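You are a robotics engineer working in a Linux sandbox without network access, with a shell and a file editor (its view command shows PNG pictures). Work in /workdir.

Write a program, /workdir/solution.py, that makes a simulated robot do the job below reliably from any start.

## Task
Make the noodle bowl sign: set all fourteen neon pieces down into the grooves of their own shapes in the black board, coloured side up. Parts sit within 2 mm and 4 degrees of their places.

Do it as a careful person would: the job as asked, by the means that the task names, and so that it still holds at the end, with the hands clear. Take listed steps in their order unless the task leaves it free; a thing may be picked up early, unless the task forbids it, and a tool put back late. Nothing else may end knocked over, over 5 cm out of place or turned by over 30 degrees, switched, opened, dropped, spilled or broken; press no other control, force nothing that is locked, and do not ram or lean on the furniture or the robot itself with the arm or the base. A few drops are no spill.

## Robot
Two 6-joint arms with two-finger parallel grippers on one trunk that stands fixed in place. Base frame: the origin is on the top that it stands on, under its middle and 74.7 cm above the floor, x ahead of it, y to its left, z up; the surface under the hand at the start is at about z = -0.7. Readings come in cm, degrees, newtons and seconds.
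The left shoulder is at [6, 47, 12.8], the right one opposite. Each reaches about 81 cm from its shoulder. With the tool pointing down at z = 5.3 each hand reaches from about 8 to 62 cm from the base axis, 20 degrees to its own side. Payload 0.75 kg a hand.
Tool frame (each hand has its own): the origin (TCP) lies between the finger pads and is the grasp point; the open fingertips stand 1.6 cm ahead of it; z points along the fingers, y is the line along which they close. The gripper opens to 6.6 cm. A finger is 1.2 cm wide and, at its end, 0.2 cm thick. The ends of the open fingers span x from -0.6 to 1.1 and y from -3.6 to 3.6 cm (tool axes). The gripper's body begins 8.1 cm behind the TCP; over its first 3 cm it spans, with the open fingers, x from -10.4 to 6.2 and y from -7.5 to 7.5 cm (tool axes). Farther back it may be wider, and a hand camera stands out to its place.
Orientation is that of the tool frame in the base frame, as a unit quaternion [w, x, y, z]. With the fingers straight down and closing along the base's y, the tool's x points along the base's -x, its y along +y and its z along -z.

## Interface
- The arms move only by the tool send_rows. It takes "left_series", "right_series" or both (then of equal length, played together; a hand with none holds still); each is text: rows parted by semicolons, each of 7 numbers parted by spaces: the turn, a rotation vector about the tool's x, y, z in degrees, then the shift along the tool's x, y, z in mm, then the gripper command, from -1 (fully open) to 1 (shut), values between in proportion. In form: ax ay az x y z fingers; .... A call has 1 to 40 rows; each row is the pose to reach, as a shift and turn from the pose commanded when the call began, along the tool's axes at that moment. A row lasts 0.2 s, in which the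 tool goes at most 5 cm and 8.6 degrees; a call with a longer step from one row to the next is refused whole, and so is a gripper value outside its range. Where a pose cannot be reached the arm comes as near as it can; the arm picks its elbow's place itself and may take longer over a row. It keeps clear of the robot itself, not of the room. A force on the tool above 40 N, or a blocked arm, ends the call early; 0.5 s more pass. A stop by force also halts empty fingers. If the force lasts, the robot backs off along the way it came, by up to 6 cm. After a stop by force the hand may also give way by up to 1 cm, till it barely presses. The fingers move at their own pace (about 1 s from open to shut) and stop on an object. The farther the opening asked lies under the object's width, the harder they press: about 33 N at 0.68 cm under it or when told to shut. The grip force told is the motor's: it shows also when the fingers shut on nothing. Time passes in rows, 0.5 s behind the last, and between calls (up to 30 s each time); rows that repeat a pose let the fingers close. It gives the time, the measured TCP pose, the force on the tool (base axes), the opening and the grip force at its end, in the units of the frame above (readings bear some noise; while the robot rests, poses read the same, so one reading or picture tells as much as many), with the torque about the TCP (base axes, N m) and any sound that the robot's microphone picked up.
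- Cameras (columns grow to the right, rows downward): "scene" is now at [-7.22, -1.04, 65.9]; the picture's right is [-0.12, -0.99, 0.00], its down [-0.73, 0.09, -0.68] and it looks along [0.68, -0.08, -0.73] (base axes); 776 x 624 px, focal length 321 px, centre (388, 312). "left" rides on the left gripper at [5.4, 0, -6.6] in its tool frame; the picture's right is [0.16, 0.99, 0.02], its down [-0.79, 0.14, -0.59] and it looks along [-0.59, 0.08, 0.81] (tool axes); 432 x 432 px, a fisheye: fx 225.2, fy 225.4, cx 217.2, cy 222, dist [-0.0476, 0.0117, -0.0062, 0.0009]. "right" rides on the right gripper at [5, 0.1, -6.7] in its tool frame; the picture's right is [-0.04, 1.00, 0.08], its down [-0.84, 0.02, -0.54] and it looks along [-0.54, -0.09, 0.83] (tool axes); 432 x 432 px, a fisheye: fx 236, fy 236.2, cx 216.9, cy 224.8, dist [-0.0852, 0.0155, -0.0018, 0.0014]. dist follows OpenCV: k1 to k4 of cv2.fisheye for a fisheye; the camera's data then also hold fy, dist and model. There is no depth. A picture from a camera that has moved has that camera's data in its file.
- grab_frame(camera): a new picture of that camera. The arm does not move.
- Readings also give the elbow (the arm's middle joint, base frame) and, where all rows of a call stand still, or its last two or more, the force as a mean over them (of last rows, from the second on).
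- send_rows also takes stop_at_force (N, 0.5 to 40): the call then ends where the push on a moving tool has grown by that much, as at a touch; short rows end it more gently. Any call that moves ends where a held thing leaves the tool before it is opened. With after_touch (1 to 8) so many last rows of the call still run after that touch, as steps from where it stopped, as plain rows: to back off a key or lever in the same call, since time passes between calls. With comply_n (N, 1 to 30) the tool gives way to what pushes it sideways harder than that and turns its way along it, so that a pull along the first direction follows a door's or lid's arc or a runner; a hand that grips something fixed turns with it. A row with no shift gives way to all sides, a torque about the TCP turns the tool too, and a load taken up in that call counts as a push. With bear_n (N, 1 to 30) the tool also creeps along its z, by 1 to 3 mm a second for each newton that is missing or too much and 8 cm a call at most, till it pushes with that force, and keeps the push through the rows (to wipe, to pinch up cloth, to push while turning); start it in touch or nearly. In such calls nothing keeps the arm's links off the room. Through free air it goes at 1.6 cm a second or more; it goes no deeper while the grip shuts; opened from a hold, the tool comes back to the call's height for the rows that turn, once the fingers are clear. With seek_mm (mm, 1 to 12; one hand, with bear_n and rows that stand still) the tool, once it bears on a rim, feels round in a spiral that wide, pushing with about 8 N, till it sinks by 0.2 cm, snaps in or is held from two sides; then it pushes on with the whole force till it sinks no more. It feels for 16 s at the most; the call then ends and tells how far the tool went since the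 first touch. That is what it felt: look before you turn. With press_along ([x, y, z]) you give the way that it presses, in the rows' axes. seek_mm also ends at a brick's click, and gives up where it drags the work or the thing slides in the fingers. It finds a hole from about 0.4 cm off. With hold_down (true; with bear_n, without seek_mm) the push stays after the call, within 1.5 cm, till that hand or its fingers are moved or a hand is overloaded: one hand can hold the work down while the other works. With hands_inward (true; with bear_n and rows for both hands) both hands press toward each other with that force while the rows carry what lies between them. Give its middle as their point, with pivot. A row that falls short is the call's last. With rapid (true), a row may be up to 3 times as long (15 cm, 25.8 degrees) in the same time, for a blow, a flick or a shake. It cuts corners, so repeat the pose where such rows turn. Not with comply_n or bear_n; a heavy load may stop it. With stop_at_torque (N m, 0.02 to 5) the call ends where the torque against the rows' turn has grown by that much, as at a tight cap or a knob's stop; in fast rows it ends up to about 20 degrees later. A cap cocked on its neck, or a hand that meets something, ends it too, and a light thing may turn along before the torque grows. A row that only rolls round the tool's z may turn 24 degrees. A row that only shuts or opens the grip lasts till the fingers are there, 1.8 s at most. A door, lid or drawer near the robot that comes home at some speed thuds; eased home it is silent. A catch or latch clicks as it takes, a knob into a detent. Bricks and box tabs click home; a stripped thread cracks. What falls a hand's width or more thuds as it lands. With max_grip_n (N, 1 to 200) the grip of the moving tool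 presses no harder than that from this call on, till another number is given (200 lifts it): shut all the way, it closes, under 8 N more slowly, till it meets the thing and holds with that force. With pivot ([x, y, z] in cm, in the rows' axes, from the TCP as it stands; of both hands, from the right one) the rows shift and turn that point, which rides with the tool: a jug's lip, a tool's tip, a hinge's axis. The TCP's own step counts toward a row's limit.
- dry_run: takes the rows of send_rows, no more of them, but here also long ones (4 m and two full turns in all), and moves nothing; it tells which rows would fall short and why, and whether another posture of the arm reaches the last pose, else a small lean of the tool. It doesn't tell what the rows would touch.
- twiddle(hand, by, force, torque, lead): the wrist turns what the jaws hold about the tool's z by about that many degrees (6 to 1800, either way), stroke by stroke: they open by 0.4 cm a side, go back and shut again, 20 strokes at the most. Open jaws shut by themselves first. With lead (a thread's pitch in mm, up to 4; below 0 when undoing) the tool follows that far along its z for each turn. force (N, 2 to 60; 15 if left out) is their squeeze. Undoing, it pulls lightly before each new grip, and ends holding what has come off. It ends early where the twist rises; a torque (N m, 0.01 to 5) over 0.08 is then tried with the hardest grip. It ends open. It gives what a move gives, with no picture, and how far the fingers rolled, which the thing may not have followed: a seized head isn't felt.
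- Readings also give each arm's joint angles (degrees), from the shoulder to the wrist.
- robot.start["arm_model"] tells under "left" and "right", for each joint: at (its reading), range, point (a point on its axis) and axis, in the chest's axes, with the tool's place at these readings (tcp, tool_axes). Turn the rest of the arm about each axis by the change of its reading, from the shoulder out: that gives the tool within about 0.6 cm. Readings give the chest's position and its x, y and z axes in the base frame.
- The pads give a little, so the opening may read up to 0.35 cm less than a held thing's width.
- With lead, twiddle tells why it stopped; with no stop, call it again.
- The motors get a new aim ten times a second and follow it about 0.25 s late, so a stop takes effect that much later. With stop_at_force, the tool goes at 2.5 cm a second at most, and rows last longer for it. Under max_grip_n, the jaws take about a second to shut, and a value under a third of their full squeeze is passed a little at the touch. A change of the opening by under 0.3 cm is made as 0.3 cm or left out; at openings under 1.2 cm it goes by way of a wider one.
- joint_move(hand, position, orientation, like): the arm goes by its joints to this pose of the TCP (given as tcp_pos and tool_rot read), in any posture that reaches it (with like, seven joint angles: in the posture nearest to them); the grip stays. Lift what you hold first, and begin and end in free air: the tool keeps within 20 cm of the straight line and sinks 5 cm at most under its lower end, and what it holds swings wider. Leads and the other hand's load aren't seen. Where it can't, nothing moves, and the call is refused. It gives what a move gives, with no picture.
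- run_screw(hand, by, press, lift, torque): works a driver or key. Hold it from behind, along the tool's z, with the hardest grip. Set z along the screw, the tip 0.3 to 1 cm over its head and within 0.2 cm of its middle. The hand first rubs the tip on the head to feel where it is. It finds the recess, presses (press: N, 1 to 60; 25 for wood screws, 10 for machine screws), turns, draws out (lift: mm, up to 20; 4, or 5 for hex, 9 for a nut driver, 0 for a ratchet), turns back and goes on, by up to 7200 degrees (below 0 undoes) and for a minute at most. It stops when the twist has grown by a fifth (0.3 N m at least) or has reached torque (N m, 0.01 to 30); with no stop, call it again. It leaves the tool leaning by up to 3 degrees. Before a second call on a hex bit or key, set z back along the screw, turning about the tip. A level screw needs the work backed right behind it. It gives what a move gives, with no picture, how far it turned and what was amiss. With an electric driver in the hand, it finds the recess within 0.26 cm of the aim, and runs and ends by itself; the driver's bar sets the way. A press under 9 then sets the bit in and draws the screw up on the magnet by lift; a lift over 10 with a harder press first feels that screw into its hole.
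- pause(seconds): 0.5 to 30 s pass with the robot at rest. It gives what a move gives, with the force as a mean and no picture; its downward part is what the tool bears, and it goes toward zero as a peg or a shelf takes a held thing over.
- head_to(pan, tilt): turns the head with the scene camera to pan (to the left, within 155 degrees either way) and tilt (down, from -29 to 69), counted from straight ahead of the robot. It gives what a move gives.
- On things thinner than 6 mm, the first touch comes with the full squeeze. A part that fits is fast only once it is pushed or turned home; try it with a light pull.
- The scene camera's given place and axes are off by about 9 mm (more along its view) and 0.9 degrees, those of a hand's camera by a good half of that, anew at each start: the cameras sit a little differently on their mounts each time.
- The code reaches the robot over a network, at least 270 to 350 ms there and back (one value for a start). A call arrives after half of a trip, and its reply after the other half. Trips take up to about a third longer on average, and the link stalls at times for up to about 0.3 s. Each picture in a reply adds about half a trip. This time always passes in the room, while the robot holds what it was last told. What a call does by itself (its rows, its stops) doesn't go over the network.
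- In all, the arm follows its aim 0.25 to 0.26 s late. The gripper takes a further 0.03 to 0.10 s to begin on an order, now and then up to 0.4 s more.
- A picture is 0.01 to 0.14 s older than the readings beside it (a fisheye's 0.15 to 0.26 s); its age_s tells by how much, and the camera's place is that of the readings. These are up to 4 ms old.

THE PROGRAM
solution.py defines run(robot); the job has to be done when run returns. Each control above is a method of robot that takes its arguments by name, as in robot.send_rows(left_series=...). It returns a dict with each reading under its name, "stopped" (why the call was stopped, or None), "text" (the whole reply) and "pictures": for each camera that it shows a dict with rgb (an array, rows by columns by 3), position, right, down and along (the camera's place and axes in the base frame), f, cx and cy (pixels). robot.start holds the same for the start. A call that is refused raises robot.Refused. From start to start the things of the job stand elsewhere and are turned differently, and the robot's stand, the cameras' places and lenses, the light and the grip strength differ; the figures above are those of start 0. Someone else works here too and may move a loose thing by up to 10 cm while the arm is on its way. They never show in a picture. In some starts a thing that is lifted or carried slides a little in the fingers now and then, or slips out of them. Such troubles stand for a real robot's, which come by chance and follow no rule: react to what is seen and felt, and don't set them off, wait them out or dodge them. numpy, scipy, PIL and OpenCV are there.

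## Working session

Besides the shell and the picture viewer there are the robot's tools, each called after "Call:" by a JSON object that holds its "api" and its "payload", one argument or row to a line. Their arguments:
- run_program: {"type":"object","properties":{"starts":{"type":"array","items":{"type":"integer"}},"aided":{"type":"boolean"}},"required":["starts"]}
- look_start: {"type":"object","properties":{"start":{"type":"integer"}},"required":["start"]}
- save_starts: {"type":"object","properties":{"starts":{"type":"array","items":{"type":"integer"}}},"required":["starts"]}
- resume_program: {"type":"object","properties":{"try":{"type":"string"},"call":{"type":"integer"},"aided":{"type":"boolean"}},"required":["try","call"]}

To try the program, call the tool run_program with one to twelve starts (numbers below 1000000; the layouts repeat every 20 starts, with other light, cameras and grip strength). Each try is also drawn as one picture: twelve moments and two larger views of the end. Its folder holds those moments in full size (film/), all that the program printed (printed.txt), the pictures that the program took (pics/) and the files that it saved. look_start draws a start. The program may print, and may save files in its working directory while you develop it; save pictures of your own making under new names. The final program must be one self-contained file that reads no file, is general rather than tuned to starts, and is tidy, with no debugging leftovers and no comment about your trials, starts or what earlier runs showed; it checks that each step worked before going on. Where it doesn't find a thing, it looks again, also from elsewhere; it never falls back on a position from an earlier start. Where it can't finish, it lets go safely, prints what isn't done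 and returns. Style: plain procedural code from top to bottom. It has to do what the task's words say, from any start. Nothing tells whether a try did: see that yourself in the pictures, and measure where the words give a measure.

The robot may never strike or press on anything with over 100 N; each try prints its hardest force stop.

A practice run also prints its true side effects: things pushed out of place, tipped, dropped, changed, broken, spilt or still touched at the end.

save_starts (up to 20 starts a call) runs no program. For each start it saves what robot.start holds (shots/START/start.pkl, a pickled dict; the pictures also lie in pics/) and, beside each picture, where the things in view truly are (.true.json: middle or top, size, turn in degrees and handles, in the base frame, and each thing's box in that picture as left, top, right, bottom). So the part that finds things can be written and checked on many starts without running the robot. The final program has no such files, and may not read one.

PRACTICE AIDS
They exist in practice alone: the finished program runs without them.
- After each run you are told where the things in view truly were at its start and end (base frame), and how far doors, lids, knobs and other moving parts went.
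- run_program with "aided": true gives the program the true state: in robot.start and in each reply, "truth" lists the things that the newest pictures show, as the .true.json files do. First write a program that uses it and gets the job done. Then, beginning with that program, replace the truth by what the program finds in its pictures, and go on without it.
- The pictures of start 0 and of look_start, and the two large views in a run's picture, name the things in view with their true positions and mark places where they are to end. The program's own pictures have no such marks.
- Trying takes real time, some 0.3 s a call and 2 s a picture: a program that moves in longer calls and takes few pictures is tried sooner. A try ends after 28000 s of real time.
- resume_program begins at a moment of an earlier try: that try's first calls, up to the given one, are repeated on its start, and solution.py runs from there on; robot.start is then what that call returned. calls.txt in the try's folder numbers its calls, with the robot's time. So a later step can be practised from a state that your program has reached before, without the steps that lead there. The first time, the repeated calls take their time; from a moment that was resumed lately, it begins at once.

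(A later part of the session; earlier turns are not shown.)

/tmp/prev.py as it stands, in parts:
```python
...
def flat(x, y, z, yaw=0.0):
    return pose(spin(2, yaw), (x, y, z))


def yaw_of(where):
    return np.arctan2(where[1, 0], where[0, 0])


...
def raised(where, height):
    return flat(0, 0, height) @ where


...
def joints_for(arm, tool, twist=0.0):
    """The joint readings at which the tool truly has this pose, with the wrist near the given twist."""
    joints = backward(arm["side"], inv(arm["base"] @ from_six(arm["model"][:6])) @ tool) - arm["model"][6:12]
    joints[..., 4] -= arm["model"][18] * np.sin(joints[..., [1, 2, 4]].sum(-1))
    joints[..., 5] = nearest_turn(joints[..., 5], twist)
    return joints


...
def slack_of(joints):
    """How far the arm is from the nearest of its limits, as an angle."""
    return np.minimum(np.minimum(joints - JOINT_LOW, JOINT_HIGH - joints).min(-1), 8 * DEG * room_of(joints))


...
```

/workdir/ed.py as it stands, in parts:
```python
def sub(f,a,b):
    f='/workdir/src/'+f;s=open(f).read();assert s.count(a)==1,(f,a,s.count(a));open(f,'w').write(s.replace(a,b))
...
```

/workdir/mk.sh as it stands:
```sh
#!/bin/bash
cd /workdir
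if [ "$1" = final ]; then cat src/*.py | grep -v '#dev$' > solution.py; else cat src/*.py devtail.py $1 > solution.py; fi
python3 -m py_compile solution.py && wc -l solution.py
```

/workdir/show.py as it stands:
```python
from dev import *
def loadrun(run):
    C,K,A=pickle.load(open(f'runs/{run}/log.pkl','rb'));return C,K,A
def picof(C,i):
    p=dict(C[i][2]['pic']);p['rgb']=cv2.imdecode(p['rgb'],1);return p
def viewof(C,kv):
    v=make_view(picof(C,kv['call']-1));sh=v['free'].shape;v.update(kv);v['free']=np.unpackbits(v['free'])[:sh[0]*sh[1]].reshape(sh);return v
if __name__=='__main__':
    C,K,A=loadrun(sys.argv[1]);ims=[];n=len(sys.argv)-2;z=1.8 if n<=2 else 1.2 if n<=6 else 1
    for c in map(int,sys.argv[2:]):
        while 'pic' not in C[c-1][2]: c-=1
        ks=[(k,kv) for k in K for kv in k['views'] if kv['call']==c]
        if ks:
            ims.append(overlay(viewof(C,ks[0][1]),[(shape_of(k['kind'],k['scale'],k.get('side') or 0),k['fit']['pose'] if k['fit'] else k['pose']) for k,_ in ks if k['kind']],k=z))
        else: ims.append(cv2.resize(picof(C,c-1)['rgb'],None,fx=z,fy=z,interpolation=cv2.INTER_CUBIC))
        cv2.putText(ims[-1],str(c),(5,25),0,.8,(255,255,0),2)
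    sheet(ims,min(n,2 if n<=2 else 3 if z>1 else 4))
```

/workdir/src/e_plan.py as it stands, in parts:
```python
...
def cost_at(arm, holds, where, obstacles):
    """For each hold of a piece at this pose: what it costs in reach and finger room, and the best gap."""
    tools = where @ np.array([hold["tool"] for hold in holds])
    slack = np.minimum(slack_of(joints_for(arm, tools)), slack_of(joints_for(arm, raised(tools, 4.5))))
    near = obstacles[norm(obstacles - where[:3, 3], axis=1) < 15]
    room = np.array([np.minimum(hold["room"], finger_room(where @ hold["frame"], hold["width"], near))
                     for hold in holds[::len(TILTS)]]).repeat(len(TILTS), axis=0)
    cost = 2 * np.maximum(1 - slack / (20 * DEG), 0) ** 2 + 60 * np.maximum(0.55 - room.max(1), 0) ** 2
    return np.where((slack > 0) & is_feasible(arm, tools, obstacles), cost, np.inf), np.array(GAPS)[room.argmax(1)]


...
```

```bash
cd /workdir && cat devtail.py x_drop.py mkresume.py ev.py ed.py; head -c 1500 x_resume.py; ls runs
```

```text
# ======== development wrapper
import pickle as _pk, time as _tm, traceback as _tb
np.set_printoptions(linewidth=200, suppress=True, precision=1, floatmode='fixed')
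_LOG = open('notes.txt', 'w'); _KEEP = []; _CALLS = []; _JOB = []
def six(T): return to_six(T) * [10, 10, 10, 1 / DEG, 1 / DEG, 1 / DEG]
def note(*a): print(len(_CALLS), *a, file=_LOG, flush=True)
def watch(job):
    _JOB.append(job); note('scale', job['scale'])
    for a in job['arms']: note(a['hand'], a['model'] / np.where(MODEL_SIGMA < .2, DEG, .1))
LAST = []
def keep(tag, views, piece, fit):
    vs = [dict({k: x for k, x in v.items() if k not in ('rgb', 'grey', 'free', 'maps')}, free=np.packbits(v['free'])) for v in views]
    j = _JOB[0]
    _KEEP.append(dict(tag=tag, call=views[-1].get('call'), views=vs, kind=piece and piece['shape']['kind'], side=piece and (fit or {}).get('shape', piece['shape'])['side'], sides=[p['shape']['side'] for p in j['pieces'] if p is not piece], homes=[p.get('home') for p in j['pieces'] if p is not piece], scale=j['scale'], pose=piece and piece['pose'], fit=fit and {k: x for k, x in fit.items() if k != 'shape'}, base=j['base'],
                      others=[(p['shape']['kind'], p['pose'], p['groove']) for p in j['pieces'] if p is not piece]))
_make_view = make_view
def make_view(p): return dict(_make_view(p), call=len(_CALLS))
class _Robot:
    def __init__(s, r): s._r = r; s.start = r.start; s.Refused = r.Refused
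    def __getattr__(s, n):
        def f(**kw):
            try: r = getattr(s._r, n)(**kw)
            except s.Refused as e:
                note('REFUSED', n, e); raise
            d = {k: v for k, v in r.items() if k != 'pictures'}
            for c, p in (r.get('pictures') or {}).items(): d['pic'] = dict(p, rgb=cv2.imencode('.png', p['rgb'])[1])
            _CALLS.append((n, kw, d))
            if r.get('stopped'): note('STOPPED', n, r['stopped'])
            if 'out of reach' in r.get('text', ''): note('STOPPED short', r['text'].split('as the arm can:')[1][:90])
            return r
        return f
_run = run
def run(robot):
    t = _tm.time()
    try:
        _run(_Robot(robot))
        if 'truth' in robot.start: _Robot(robot).grab_frame(camera='scene')
    except Exception: note(_tb.format_exc()); print(_tb.format_exc()[-700:])
    arms = [{k: v for k, v in a.items() if k != 'robot'} for j in _JOB for a in j['arms']]
    _pk.dump((_CALLS, _KEEP, arms), open('log.pkl', 'wb'))
    print('calls', len(_CALLS), 'real', round(_tm.time() - t))


_rng = None; _carry = carry; _fly = fly
def carry(plan, goal):
    global fly, _rng
    p = plan['piece']
    if _rng is None: _rng = np.random.default_rng(int(abs(p['pose'][0, 3]) * 1e4))
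    if p.get('dropped') or _rng.random() > (0.9 if p['shape']['straight'] else 0.45): 
        p['dropped'] = True
        return _carry(plan, goal)
    p['dropped'] = True
    def fly(arm, path):
        n = int(_rng.integers(4, len(path)))
        note('FORCED DROP', p['shape']['kind'], n, len(path))
        path = list(path[:n]) + [raised(path[n - 1], -0.5)] * 4
        _fly(arm, path, [0] * (n - 1) + [plan['hold']['width'] + 0.5] * 5)
        set_fingers(arm, plan['hold']['width'] + 0.5)
        _fly(arm, between(tool_of(arm), raised(tool_of(arm), 2.5), 1))
        set_fingers(arm, 0)
        return False
    r = _carry(plan, goal); fly = _fly
    return r
from show import *
import base64
S=[]
for run in sys.argv[1:]:
    C,K,A=loadrun(run);k=[k for k in K if k['tag']=='look'][-1];s,t=load(int(run.split('start')[1]));sc,B,P=truth(t)
    n=max(i for i,c in enumerate(C) if c[0]=='send_rows')
    for a in A: a['sightings']=[None]*10
    homes=[(kk,(T@flat(0,0,0,np.pi/2*(kk=='steam wave'))).tolist()) for kk,T in P]
    S.append(dict(time=C[n][2]['time'],arms=[{x:(y.tolist() if hasattr(y,'tolist') else y) for x,y in a.items()} for a in A],base=k['base'].tolist(),scale=float(k['scale']),seated=[(kk,T.tolist(),g) for kk,T,g in k['others'] if g is not None],homes=homes))
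    print(run,n+1,C[n][2]['time'],open(f'runs/{run}/calls.txt').read().splitlines()[-2][:60])
open('x_resume.py','w').write('\n_S='+repr(S)+'''
def _run(robot):
    s = min(_S, key=lambda s: abs(s['time'] - robot.start['time']))
    arms = [dict({k: np.array(v) if isinstance(v, list) and k != 'sightings' else v for k, v in a.items()}, robot=robot) for a in s['arms']]
    job = dict(robot=robot, arms=arms, base=np.array(s['base']), scale=s['scale'], board=build_board(s['scale']), pieces=make_pieces(s['scale']))
    for k, T, g in s['seated']: [p for p in job['pieces'] if p['shape']['kind'] == k and p['pose'] is None][0].update(pose=np.array(T), groove=g)
    for k, T in s['homes']: [p for p in job['pieces'] if p['shape']['kind'] == k and 'home' not in p][0]['home'] = np.array(T)
    watch(job); build_sign(job); make_way(job, None)
    print([p['shape']['kind'] for p in job['pieces'] if p['groove'] is None])
''')
"""Compact report of runs: end truth against the seats, and notable notes."""
from show import *
import re
from dev import _C
def score(t,sc):
    b=dict([x for x in t if 'board' in x['name']][0]);best=None
    for dy in np.arange(-.5,.51,.1):
        B=flat(*b['centre'][:2],b['centre'][2]+.6*sc,(b['yaw']+dy)*DEG);E=[]
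        for x in t:
            if x['name'].startswith('neon'):
                k=NM.get(x['name'],x['name'][5:]);o=[]
                for i,g in enumerate(GROOVES):
                    if g[0]==k:
                        S=B@seat_of(i,sc);d=np.array(x['centre'])-apply(S,_C[k]*sc+[0,0,.96*sc]);m=180 if KINDS[k][1] else 360
                        o.append((norm(d[:2])*10,d[2]*10,abs((x['yaw']-yaw_of(S)/DEG+m/2)%m-m/2),x.get('tilt',0),k))
                E.append(min(o))
        c=sum(min(e[0],3)**2 for e in E)
        if not best or c<best[0]: best=c,E
    E=best[1];a=np.array([e[:4] for e in E])
    return 'n %d xy %.1f z %.1f..%.1f yaw %.1f tilt %d '%(len(E),a[:,0].max(),a[:,1].min(),a[:,1].max(),a[:,2].max(),a[:,3].max())+str([e for e in E if e[0]>2 or e[1]>1.6 or e[2]>3 or e[3]>1])
if __name__=='__main__':
  for d in sorted(sum((glob.glob(f'runs/{a}*') for a in sys.argv[1:]),[]),key=lambda d:(d[:9],int(d.split('start')[1]))):
    N=open(d+'/notes.txt').read().splitlines();C,K,A=loadrun(d[5:])
    print('#',d[5:],'moves',sum('=====' in l for l in N),'wiggles',sum('WIGGLE' in l for l in N),'unconf',sum('UNCONF' in l for l in N),'checks',sum(' check ' in l for l in N),'calls',len(C),score(C[-1][2]['truth'],K[0]['scale']) if 'pic' in C[-1][2] and 'truth' in C[-1][2] else '')
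    cur='';n=0
    for l in N:
        if '=====' in l: cur=l.split('===== ')[1].split(' [')[0]
        if re.search('FAIL|STOPPED|REFUSED|Error|LOST|RIGHTED|NOT |SEARCH (?!14)',l):
            n+=1
            if n<25: print('   ',cur,'::',l.replace('send_rows stopped ','')[:100])
def sub(f,a,b):
    f='/workdir/src/'+f;s=open(f).read();assert s.count(a)==1,(f,a,s.count(a));open(f,'w').write(s.replace(a,b))
def cut(f,a,b,new):
    f='/workdir/src/'+f;s=open(f).read();i=s.index(a);j=s.index(b,i+1) if b else len(s);open(f,'w').write(s[:i]+new+s[j:])

_S=[{'time': 1718.0, 'arms': [{'hand': 'left', 'side': -1, 'base': [[0.09432642700695984, -0.9955410924603791, 0.0006770457128969998, -6.666286134600541], [0.9953928494452041, 0.09432408249476389, 0.017205892446432627, -35.40475167017977], [-0.017193034678553355, -0.0009490438965728097, 0.9998517384463683, -0.9227461076836931], [0.0, 0.0, 0.0, 1.0]], 'model': [0.854177962027293, 1.4799644133015133, 0.05393758742539608, 0.003820048201689879, -0.010225680074677815, 0.019944979107395327, -0.018847060638184636, -0.010505858538896996, 0.004864987007777673, 0.06302466805130433, 0.010066036315857762, 0.04244145407161548, -0.0031112401213650377, 0.25989602761804453, -0.09127057907866082, 0.002510199371451862, -1.9123481260719505e-05, -0.0011788449853914898, 0.0005948752318754448], 'mount': [[0.039539398582259924, -0.779593921594445, -0.6250359616636048, 4.809814183412893], [0.9992114986712263, 0.03310719018790864, 0.02191563097572034, 0.3087225809548002], [0.0036078917605008357, -0.6254096508456324, 0.7802882491401422, -6.488002611670929], [0.0, 0.0, 0.0, 1.0]], 'command': [[-0.4549590976958319, 0.8904533185881547, 0.010252162655854115, 30.71706115731339], [0.8889450279718011, 0.4534455266272568, 0.06452822348347141, 56.89648233026599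], [0.05281057344890402, 0.038471311350835175, -0.9978632178484885, 21.926662498825284], [0.0, 0.0, 0.0, 1.0]], 'adrift': False, 'lead': [0.0, 0.0, 0.0, 0.0, 0.0, 0.0], 'opening': 6.6, 'parked': True, 'sightings': [None, None, None, None, None, None, No002_start1
003_start0
004_start0
004_start7
006_start0
006_start1
007_start0
007_start1
008_start13
008_start19
008_start2
008_start3
008_start5
008_start6
008_start7
008_start9
009_start13
009_start19
009_start5
009_start6
009_start7
009_start9
010_start0
011_start11
011_start14
011_start16
011_start19
011_start2
011_start5
012_start22
012_start24
012_start28
012_start30
012_start32
012_start35
012_start37
012_start38
013_start24
014_start5
```

```bash
cd /workdir && cp -r src src_v4 && python3 - <<'E'
from ed import *
sub('e_plan.py','''    tools = where @ np.array([hold["tool"] for hold in holds])
    slack = np.minimum(slack_of(joints_for(arm, tools)), slack_of(joints_for(arm, raised(tools, 4.5))))
''','''    carried = raised(flat(*where[:3, 3], yaw_of(where)), 4.5)
    tools, lifted = (frame @ np.array([hold["tool"] for hold in holds]) for frame in (where, carried))
    joints = joints_for(arm, tools)
    slack = np.minimum(slack_of(joints), slack_of(joints_for(arm, lifted, joints[:, 5])))
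''')
E
./mk.sh && python3 t_plan.py 0 40 2>&1 | tail -45 | cut -c1-200
```

```text
1662 solution.py
0 14 2s relays 0 LEFT [] 
1 14 3s relays 1 LEFT [] 
2 14 11s relays 4 LEFT [] long bar r c6.5 t35/0 r0.65 v1
3 14 11s relays 2 LEFT [] 
4 14 2s relays 1 LEFT [] 
5 14 8s relays 3 LEFT [] 
6 14 3s relays 0 LEFT [] 
7 14 10s relays 4 LEFT [] 
8 14 3s relays 0 LEFT [] 
9 14 3s relays 0 LEFT [] 
10 14 3s relays 1 LEFT [] 
11 14 3s relays 1 LEFT [] 
12 14 2s relays 0 LEFT [] 
13 14 3s relays 1 LEFT [] 
14 14 3s relays 0 LEFT [] 
15 14 3s relays 0 LEFT [] 
16 14 3s relays 1 LEFT [] 
17 14 3s relays 1 LEFT [] 
18 14 8s relays 2 LEFT [] 
19 14 3s relays 0 LEFT [] 
20 14 2s relays 0 LEFT [] 
21 14 3s relays 1 LEFT [] 
22 14 11s relays 4 LEFT [] long bar r c6.2 t35/0 r0.65 v0
23 14 8s relays 2 LEFT [] 
24 14 3s relays 1 LEFT [] 
25 14 9s relays 3 LEFT [] 
26 14 3s relays 0 LEFT [] 
27 14 10s relays 4 LEFT [] 
28 14 3s relays 0 LEFT [] 
29 14 3s relays 0 LEFT [] 
30 14 3s relays 1 LEFT [] 
31 14 3s relays 1 LEFT [] 
32 14 2s relays 0 LEFT [] 
33 14 3s relays 1 LEFT [] 
34 14 3s relays 0 LEFT [] 
35 14 3s relays 0 LEFT [] 
36 14 3s relays 1 LEFT [] 
37 14 3s relays 1 LEFT [] 
38 14 8s relays 2 LEFT [] 
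39 14 3s relays 0 LEFT [] 
```

```bash
cd /workdir && ./mk.sh x_resume.py
```

```text
1672 solution.py
```

Call:
{"api": "resume_program", "payload": {
  "try": "011_start16",
  "call": 1203,
  "aided": true
}}

```text
start 16: the program ran to its end; ended at 2798 s after 263 calls; force stops 0; side effects: none; picture: runs/015_start16/film.png
truly, at the start (base frame, cm): grooved sign board middle [38.9, -3.5, 0.4], turned -85.0 degrees; neon bowl arc middle [46.7, 30.7, 1.2], turned 86.0 degrees; neon rim bar middle [43.2, -42.3, 1.2], turned 2.0 degrees; neon foot bar middle [23.4, 33.1, 1.2], turned -79.0 degrees; neon zigzag middle [37.9, 28.5, 1.2], turned 91.0 degrees; neon steam wave middle [30.3, 38.0, 1.2], turned -109.0 degrees; neon steam wave middle [30.7, 32.4, 1.2], turned -59.0 degrees; neon steam wave middle [30.3, 24.9, 1.2], turned 100.0 degrees; neon chopstick bar middle [49.7, -38.7, 1.2], turned -177.0 degrees; neon chopstick bar middle [33.5, -38.7, 1.2], turned -177.0 degrees; neon long bar middle [40.2, -45.9, 1.2], turned -1.0 degrees; neon letter p middle [50.3, -33.3, 1.2], turned -101.0 degrees; neon letter h middle [41.3, -33.0, 1.2], turned 94.0 degrees; neon letter o middle [30.1, -32.1, 1.2], turned -12.0 degrees; neon accent hook middle [23.9, 22.4, 1.2], turned -29.0 degrees; grey parts tray middle [36.0, 30.3, 0.5], turned -86.0 degrees
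truly, at the end (base frame, cm): grooved sign board middle [38.9, -3.5, 0.4], turned -85.0 degrees; neon bowl arc middle [30.5, 3.1, 1.4], turned -85.0 degrees; neon rim bar middle [37.5, 3.9, 1.4], turned 95.0 degrees; neon foot bar middle [23.6, 2.6, 1.4], turned 95.0 degrees; neon zigzag middle [32.9, 3.4, 1.4], turned -85.0 degrees; neon steam wave middle [45.3, 13.6, 1.4], turned -85.0 degrees; neon steam wave middle [48.1, 9.6, 1.4], turned -84.0 degrees; neon steam wave middle [46.1, 5.2, 1.4], turned -85.0 degrees; neon chopstick bar middle [47.3, -4.5, 1.4], turned 158.0 degrees; neon chopstick bar middle [47.8, -0.9, 1.4], turned 163.0 degrees; neon long bar middle [39.7, -12.0, 1.4], turned 5.0 degrees; neon letter p middle [51.7, -17.3, 1.4], turned -84.0 degrees; neon letter h middle [42.1, -18.0, 1.4], turned -85.0 degrees; neon letter o middle [28.7, -19.8, 1.4], turned -85.0 degrees; neon accent hook middle [35.0, -18.1, 1.4], turned -86.0 degrees; red jumper plug middle [27.7, 55.5, 0.8], turned -47.0 degrees
[]
calls 263 real 478
```

Call:
{"api": "resume_program", "payload": {
  "try": "011_start19",
  "call": 1166,
  "aided": true
}}

```text
start 19: the program ran to its end; ended at 2902 s after 314 calls; force stops 0; side effects: none; picture: runs/016_start19/film.png
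truly, at the start (base frame, cm): grooved sign board middle [45.6, 5.6, -0.4], turned -169.0 degrees; neon bowl arc middle [46.7, 38.2, 0.4], turned -97.0 degrees; neon rim bar middle [41.9, -32.6, 0.4], turned -178.0 degrees; neon foot bar middle [23.2, 42.0, 0.4], turned 72.0 degrees; neon zigzag middle [38.6, 35.6, 0.4], turned 97.0 degrees; neon steam wave middle [34.1, 45.5, 0.4], turned 93.0 degrees; neon steam wave middle [29.6, 38.6, 0.4], turned -171.0 degrees; neon steam wave middle [32.8, 30.8, 0.4], turned -34.0 degrees; neon chopstick bar middle [48.2, -27.9, 0.4], turned -5.0 degrees; neon chopstick bar middle [31.9, -29.5, 0.4], turned -168.0 degrees; neon long bar middle [39.9, -38.0, 0.4], turned -174.0 degrees; neon letter p middle [51.7, -20.1, 0.4], turned 171.0 degrees; neon letter h middle [40.0, -21.7, 0.4], turned 175.0 degrees; neon letter o middle [27.6, -22.9, 0.4], turned 7.0 degrees; neon accent hook middle [24.2, 29.8, 0.4], turned 86.0 degrees; grey parts tray middle [38.1, 38.2, -0.2], turned -85.0 degrees
truly, at the end (base frame, cm): grooved sign board middle [45.6, 5.6, -0.4], turned -169.0 degrees; neon bowl arc middle [50.9, 13.9, 0.6], turned -169.0 degrees; neon rim bar middle [56.0, -16.5, 0.9], turned -145.0 degrees; neon foot bar middle [49.8, 20.1, 0.6], turned 10.0 degrees; neon zigzag middle [51.3, 11.6, 0.6], turned -170.0 degrees; neon steam wave middle [58.3, -1.7, 0.6], turned -168.0 degrees; neon steam wave middle [61.7, 1.2, 0.6], turned 10.0 degrees; neon steam wave middle [54.1, -0.1, 0.6], turned -170.0 degrees; neon chopstick bar middle [32.2, -30.4, 0.0], turned -170.0 degrees; neon chopstick bar middle [39.8, -35.5, 0.4], turned -179.0 degrees; neon long bar middle [40.3, 5.5, 0.8], turned 118.0 degrees;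 neon letter p middle [34.1, -7.1, 0.6], turned -170.0 degrees; neon letter h middle [32.7, 1.5, 0.6], turned 10.0 degrees; neon letter o middle [29.9, 13.6, 0.6], turned -169.0 degrees; neon accent hook middle [31.9, 7.9, 0.6], turned -170.0 degrees; yellow jumper plug middle [31.9, -56.7, 0.1], turned -112.0 degrees
['long bar', 'rim bar', 'chopstick', 'chopstick']
calls 314 real 529
```

```bash
cd /workdir && python3 ev.py 015 016; grep -v "  off\|aimed$\| track " runs/016_start19/notes.txt | cut -c1-150 | head -120
```

```text
# 015_start16 moves 8 wiggles 4 unconf 2 checks 4 calls 263 n 14 xy 1.4 z -0.2..-0.2 yaw 1.3 tilt 0 []
     :: 0 SEARCH 4
    chopstick right FALLEN None 0.6 tilt 0 22 lean 0 :: 76 RIGHTED
    foot bar left FALLEN None 0.5 tilt 0 -22 lean 0 :: 132 NOT RIGHTED
    foot bar left FALLEN None 0.5 tilt 0 22 lean 0 :: 157 RIGHTED
# 016_start19 moves 11 wiggles 0 unconf 5 checks 6 calls 314 n 14 xy 337.9 z -5.3..3.7 yaw 72.6 tilt 92 [(np.float64(242.25722821990092), np.float64(3.6942399789176417), np.float64(24.400000000000006), 92, 'rim bar'), (np.float64(311.2678322954886), np.float64(-5.305760021082358), np.float64(63.60000000000001), 90, 'chopstick'), (np.float64(337.93718166592384), np.float64(-1.3057600210823583), np.float64(72.60000000000001), 0, 'chopstick'), (np.float64(26.745974012623996), np.float64(2.6942399789176417), np.float64(17.399999999999977), 90, 'long bar')]
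     :: 0 SEARCH 4
    rim bar right FALLEN None 2.9 tilt 22 22 lean 4 :: 32 NOT DOWN [  0.8  -0.3 -11.5  -0.3  -0.8  -0.0]
    rim bar right FALLEN None 2.9 tilt 22 22 lean 4 :: 32 GRIP FAILED
    chopstick right FALLEN None 1.0 tilt 0 -22 lean 0 :: 59 NOT RIGHTED
    chopstick right FALLEN None 0.5 tilt 0 -22 lean 0 :: 86 NOT RIGHTED
    chopstick right FALLEN None 0.5 tilt 0 22 lean 0 :: 113 RIGHTED
    chopstick right FALLEN None 0.5 tilt 0 22 lean 0 :: 121 LOST chopstick
    chopstick right FALLEN None 0.5 tilt 0 22 lean 0 :: 121 SEARCH 1
    chopstick right FALLEN None 1.5 tilt -11 22 lean 8 :: 139 NOT DOWN [-4.5  1.6 -7.9  0.5 -0.7 -0.7]
    chopstick right FALLEN None 1.5 tilt -11 22 lean 8 :: 139 GRIP FAILED
    chopstick right FALLEN None 1.7 tilt -11 22 lean 8 :: 166 NOT RIGHTED
    chopstick right FALLEN None 0.6 tilt 0 22 lean 0 :: 191 NOT RIGHTED
    chopstick right FALLEN None 0.9 tilt 0 22 lean 0 :: 218 NOT RIGHTED
    chopstick right FALLEN None 1.0 tilt 0 22 lean 0 :: 243 NOT RIGHTED
    chopstick right FALLEN None 1.0 tilt 0 22 lean 0 :: 268 NOT RIGHTED
    chopstick right FALLEN None 1.0 tilt 0 22 lean 0 :: 281 NOT DOWN [-3.0  1.4 -1.7  0.1 -0.5 -0.4]
    chopstick right FALLEN None 1.0 tilt 0 22 lean 0 :: 281 GRIP FAILED
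0 scale 0.969350002196079
0 left [-4.8  2.9  1.9  0.6  0.4  0.2  0.3  0.1 -0.3 -1.7  1.4 -2.0  3.5  0.7  3.9  0.2  0.4  0.1 -0.0]
0 right [-4.7  3.3  5.9  0.1  0.4 -0.3  0.2 -0.2  0.1  0.7 -0.7  0.5 -6.5  2.0 -0.0  0.0  0.1  0.0 -0.0]
0 SEARCH 4
4 found long bar 1 0.97 [ 4.8 -1.0 -0.2] 0
13 found chopstick 1 0.96 [ 1.7 23.3 -0.0] 8
17 found chopstick 1 0.76 [ 8.1 12.1  0.3] 1
21 found rim bar 1 0.99 [ 0.4 13.1  0.9] 4
25 ===== rim bar right FALLEN None 2.9 tilt 22 22 lean 4 [ 0.4 13.0  0.7]
27 close True 164 0.99 0.9 1.0 [-0.9  0.9 -0.8  0.1 -0.1 -0.2]
32 NOT DOWN [  0.8  -0.3 -11.5  -0.3  -0.8  -0.0]
32 GRIP FAILED
36 ===== chopstick right FALLEN None 1.0 tilt 0 -22 lean 0 [ 8.1 11.8 -0.0]
38 close True 83 0.94 0.69 0.94 [-0.1 -0.4  0.2 -0.0 -0.0 -0.1]
49 shut 1.87 [ 0.1  0.0 -0.4  0.3 -0.3  0.4]
52 stood 1.85 [-0.5 -3.7  0.8 -0.5 -0.0  0.5]
59 NOT RIGHTED
63 ===== chopstick right FALLEN None 0.5 tilt 0 -22 lean 0 [13.8 39.9 -0.7]
65 close False 134 1.0 1.0 1.0 [ 0.0 -0.1 -0.0  0.0 -0.0 -0.1]
76 shut 1.87 [-0.0  0.3  0.7 -0.1 -0.2 -0.2]
79 stood 1.85 [-0.6 -4.5  1.3 -0.7  0.0 -0.0]
86 NOT RIGHTED
91 ===== chopstick right FALLEN None 0.5 tilt 0 22 lean 0 [13.7 40.0 -0.7]
94 close False 130 1.0 1.0 1.0 [ 0.2  0.1 -0.0  0.0  0.0  0.0]
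102 shut 1.87 [ 0.2 -1.0  0.4  0.2  0.1 -0.1]
106 stood 1.87 [-0.5 -0.7 -1.9 -0.1  0.5  0.1]
113 RIGHTED
117 UNCONFIRMED chopstick None True False [0.9 0.7 0.0] 0.37 -0.3
121 UNCONFIRMED chopstick None True False [1.0 0.7 1.0] 0.52 -0.1
121 UNCONFIRMED rim bar None False False [1.0 0.1 1.0] 0.07 0.5
121 found rim bar 1 0.98 [-2.2 22.4  0.2] 8
121 LOST chopstick
121 SEARCH 1
125 found chopstick 1 0.77 [ 1.2 20.1  0.2] 6
129 UNCONFIRMED chopstick None True False [0.9 0.7 0.0] 0.31 0.6
129 found chopstick 1 0.86 [ 1.7 22.7  0.2] 8
129 ===== chopstick right FALLEN None 1.5 tilt -11 22 lean 8 [ 1.7 22.7  0.2]
131 close True 75 0.89 0.75 0.81 [-9.3  0.3 -0.9  0.0  0.2 -0.1]
139 NOT DOWN [-4.5  1.6 -7.9  0.5 -0.7 -0.7]
139 GRIP FAILED
143 ===== chopstick right FALLEN None 1.7 tilt -11 22 lean 8 [ 2.0 23.8  0.1]
145 close True 74 0.9 0.65 0.9 [ 1.1  0.3 -0.9  0.1  0.1 -0.1]
156 shut 1.85 [ 1.3 -0.1 -0.3  0.1  0.1 -0.1]
159 stood 1.77 [-2.0 -0.8 -2.0 -0.4  0.3  0.2]
166 NOT RIGHTED
170 ===== chopstick right FALLEN None 0.6 tilt 0 22 lean 0 [20.4 33.9 -0.7]
172 close True 125 0.96 1.0 1.0 [ 0.1 -0.2  0.4  0.1 -0.2 -0.0]
181 shut 1.87 [-1.9 -2.4 -0.4  0.0 -0.4  0.0]
184 stood 1.87 [ 0.7 -0.1 -2.4 -0.1  0.2 -0.3]
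191 NOT RIGHTED
195 ===== chopstick right FALLEN None 0.9 tilt 0 22 lean 0 [19.8 33.8 -0.7]
197 close True 123 0.95 1.0 1.0 [ 0.4 -0.1  0.3  0.1 -0.2 -0.1]
208 shut 1.87 [-1.2 -1.2 -0.0  0.0 -0.3 -0.4]
211 stood 1.87 [-1.2  0.1 -2.2 -0.3  0.1  0.2]
218 NOT RIGHTED
222 ===== chopstick right FALLEN None 1.0 tilt 0 22 lean 0 [20.0 33.8 -0.7]
224 close True 129 0.99 1.0 1.0 [ 0.3 -0.1  0.3  0.1 -0.2 -0.1]
233 shut 1.87 [-1.1 -2.1 -0.2  0.0 -0.2 -0.2]
236 stood 1.87 [-1.3 -0.4 -2.2 -0.2  0.3  0.3]
243 NOT RIGHTED
247 ===== chopstick right FALLEN None 1.0 tilt 0 22 lean 0 [20.1 33.6 -0.7]
249 close True 102 1.0 0.83 1.0 [ 0.8 -0.1 -0.5  0.0  0.0  0.0]
258 shut 1.87 [-1.2 -2.4 -1.1 -0.1 -0.4 -0.2]
261 stood 1.87 [-1.1  0.8 -1.0  0.0  0.4  0.3]
268 NOT RIGHTED
272 ===== chopstick right FALLEN None 1.0 tilt 0 22 lean 0 [20.1 33.7 -0.7]
274 close True 120 0.98 1.0 1.0 [ 0.5  0.1 -0.3  0.1 -0.0  0.0]
281 NOT DOWN [-3.0  1.4 -1.7  0.1 -0.5 -0.4]
281 GRIP FAILED
281 check chopstick
285 check letter H
290 check accent hook
294 check rim bar
299 UNCONFIRMED rim bar None True False [1.0 0.5 1.0] 0.11 0.2
299 found rim bar 1 1.0 [-6.0 23.3  0.1] 5
299 check bowl arc
304 check steam wave
```

View /workdir/runs/016_start19/film.png

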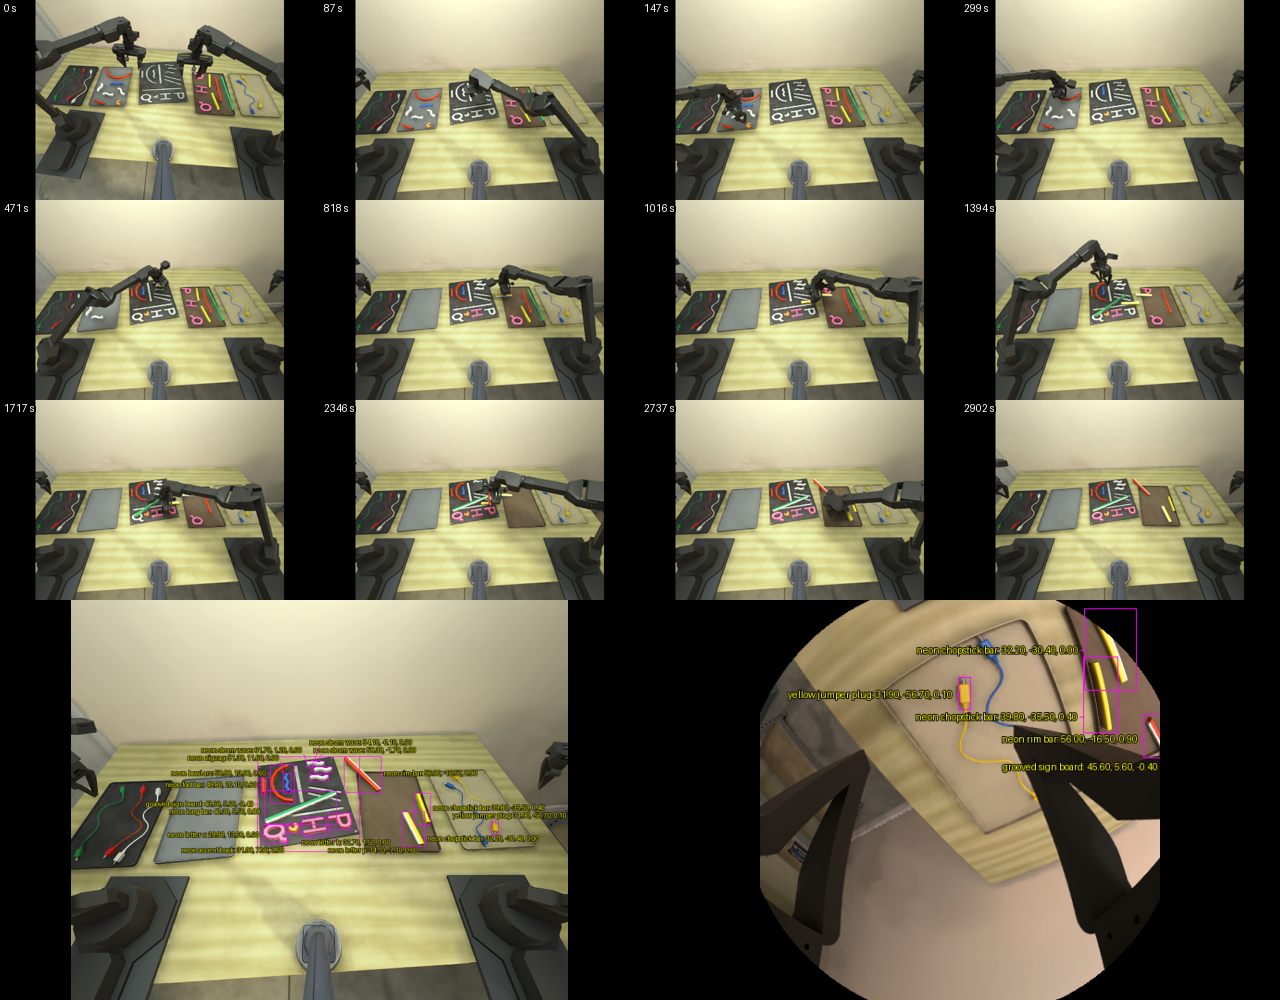

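```bash
cd /workdir && cat show.py calls.py; python3 - <<'E'
from show import *
C,K,A=loadrun('016_start19')
for i in list(range(100,113))+list(range(180,192)):
    n,kw,d=C[i]
    t=[(x['centre'],x['yaw'],x.get('tilt')) for x in d.get('truth',[]) if 'chop' in x['name']]
    print(i+1,n,len(kw.get('right_series','').split(';')),d.get('right_gripper_width'),d.get('right_tcp_pos'),d.get('right_contact_force'),t)
E
```

```text
from dev import *
def loadrun(run):
    C,K,A=pickle.load(open(f'runs/{run}/log.pkl','rb'));return C,K,A
def picof(C,i):
    p=dict(C[i][2]['pic']);p['rgb']=cv2.imdecode(p['rgb'],1);return p
def viewof(C,kv):
    v=make_view(picof(C,kv['call']-1));sh=v['free'].shape;v.update(kv);v['free']=np.unpackbits(v['free'])[:sh[0]*sh[1]].reshape(sh);return v
if __name__=='__main__':
    C,K,A=loadrun(sys.argv[1]);ims=[];n=len(sys.argv)-2;z=1.8 if n<=2 else 1.2 if n<=6 else 1
    for c in map(int,sys.argv[2:]):
        while 'pic' not in C[c-1][2]: c-=1
        ks=[(k,kv) for k in K for kv in k['views'] if kv['call']==c]
        if ks:
            ims.append(overlay(viewof(C,ks[0][1]),[(shape_of(k['kind'],k['scale'],k.get('side') or 0),k['fit']['pose'] if k['fit'] else k['pose']) for k,_ in ks if k['kind']],k=z))
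        else: ims.append(cv2.resize(picof(C,c-1)['rgb'],None,fx=z,fy=z,interpolation=cv2.INTER_CUBIC))
        cv2.putText(ims[-1],str(c),(5,25),0,.8,(255,255,0),2)
    sheet(ims,min(n,2 if n<=2 else 3 if z>1 else 4))
from show import *
C,K,A=loadrun(sys.argv[1])
for i in range(int(sys.argv[2])-1,int(sys.argv[3])):
    n,kw,r=C[i]
    if n=='grab_frame': continue
    h='left' if 'left_series' in kw or kw.get('hand')=='left' else 'right'
    extra=[l for l in r['text'].splitlines() if not l.startswith(('left_','right_','time','chest','head','truth'))]
    print(i+1,n[:4],len(kw.get(h+'_series','').split(';')),'t',r['time'],r[h+'_tcp_pos'],'F',r[h+'_contact_force'],'w',r[h+'_gripper_width'],np.round(r[h+'_joint angles']).astype(int).tolist(),' | '.join(extra)[:330])
101 send_rows 3 3.2 [39.04, -36.27, 1.73] [-2.3, 0.3, 12.0] [([47.7, -18.1, 0.8], -87.0, 90), ([39.5, -36.6, 0.0], 6.0, 90)]
102 send_rows 3 1.87 [39.07, -36.14, 1.52] [0.5, 0.5, 4.5] [([47.7, -18.1, 0.8], -87.0, 90), ([39.5, -36.5, 0.0], 6.0, 90)]
103 send_rows 40 1.87 [39.98, -38.26, 4.93] [9.9, 0.6, -2.9] [([47.7, -18.1, 0.8], -87.0, 90), ([39.3, -38.1, 3.6], -143.0, 90)]
104 send_rows 10 1.87 [40.15, -39.02, 4.9] [4.3, -0.3, -0.4] [([47.7, -18.1, 0.8], -87.0, 90), ([39.6, -38.6, 3.5], -174.0, 90)]
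105 send_rows 14 1.87 [40.15, -37.2, 4.43] [-7.0, -4.5, 1.6] [([47.7, -18.1, 0.8], -87.0, 90), ([39.5, -38.4, 3.2], -175.0, 21)]
106 send_rows 10 1.87 [40.19, -37.25, 1.67] [-5.0, -2.6, 6.1] [([47.7, -18.1, 0.8], -87.0, 90), ([39.5, -38.4, 0.5], -175.0, 20)]
107 send_rows 2 1.87 [40.2, -37.26, 1.67] [2.1, 1.9, -1.4] [([47.7, -18.1, 0.8], -87.0, 90), ([39.5, -38.4, 0.5], -175.0, 20)]
108 send_rows 3 2.44 [40.14, -37.39, 1.81] [-1.5, -1.1, 1.1] [([47.7, -18.1, 0.8], -87.0, 90), ([39.5, -38.4, 0.5], -175.0, 19)]
109 send_rows 5 2.47 [39.79, -35.72, 3.46] [0.1, -1.4, -5.6] [([47.7, -18.1, 0.8], -87.0, 90), ([39.4, -38.0, 0.4], -175.0, 0)]
110 send_rows 18 6.6 [39.88, -42.1, 11.99] [3.7, 0.6, -0.9] [([47.7, -18.1, 0.8], -87.0, 90), ([39.4, -38.0, 0.4], -175.0, 0)]
111 grab_frame 1 None None None [([47.7, -18.1, 0.8], -87.0, 90), ([39.4, -38.0, 0.4], -175.0, 0)]
112 send_rows 8 6.6 [39.37, -36.5, 12.27] [-1.7, -1.5, 0.8] [([47.7, -18.1, 0.8], -87.0, 90), ([39.4, -38.0, 0.4], -175.0, 0)]
113 grab_frame 1 None None None [([47.7, -18.1, 0.8], -87.0, 90), ([39.4, -38.0, 0.4], -175.0, 0)]
181 send_rows 3 1.87 [32.13, -31.54, 1.35] [0.9, -2.0, 7.7] [([31.9, -31.1, 0.0], -170.0, 90), ([39.4, -37.5, 0.4], -176.0, 0)]
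182 send_rows 11 1.87 [32.23, -30.67, 5.05] [-5.8, -3.3, 0.1] [([31.9, -30.2, 3.7], -168.0, 90), ([39.4, -37.5, 0.4], -176.0, 0)]
183 send_rows 14 1.87 [32.1, -28.53, 4.56] [-4.0, -6.7, 2.1] [([31.8, -29.7, 3.4], -169.0, 20), ([39.4, -37.5, 0.4], -176.0, 0)]
184 send_rows 11 1.87 [32.29, -28.59, 1.64] [-0.6, -1.5, 4.7] [([32.0, -29.7, 0.5], -169.0, 20), ([39.4, -37.5, 0.4], -176.0, 0)]
185 send_rows 2 1.87 [32.31, -28.58, 1.64] [3.0, 4.4, -1.3] [([32.0, -29.7, 0.5], -169.0, 20), ([39.4, -37.5, 0.4], -176.0, 0)]
186 send_rows 3 2.42 [32.35, -28.7, 1.78] [-0.9, -0.4, 2.0] [([32.0, -29.8, 0.5], -169.0, 21), ([39.4, -37.5, 0.4], -176.0, 0)]
187 send_rows 5 2.47 [31.84, -27.11, 3.43] [0.4, -1.6, -5.8] [([32.2, -30.8, 0.0], -169.0, 90), ([39.4, -37.5, 0.4], -176.0, 0)]
188 send_rows 18 6.6 [32.57, -33.65, 12.08] [5.6, 2.3, -0.2] [([32.2, -30.8, 0.0], -169.0, 90), ([39.4, -37.5, 0.4], -176.0, 0)]
189 grab_frame 1 None None None [([32.2, -30.8, 0.0], -169.0, 90), ([39.4, -37.5, 0.4], -176.0, 0)]
190 send_rows 8 6.6 [31.4, -28.01, 12.19] [-5.3, -5.2, -2.1] [([32.2, -30.8, 0.0], -169.0, 90), ([39.4, -37.5, 0.4], -176.0, 0)]
191 grab_frame 1 None None None [([32.2, -30.8, 0.0], -169.0, 90), ([39.4, -37.5, 0.4], -176.0, 0)]
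192 send_rows 8 6.6 [32.9, -34.24, 11.98] [5.5, 2.5, 1.1] [([32.2, -30.8, 0.0], -169.0, 90), ([39.4, -37.5, 0.4], -176.0, 0)]
```

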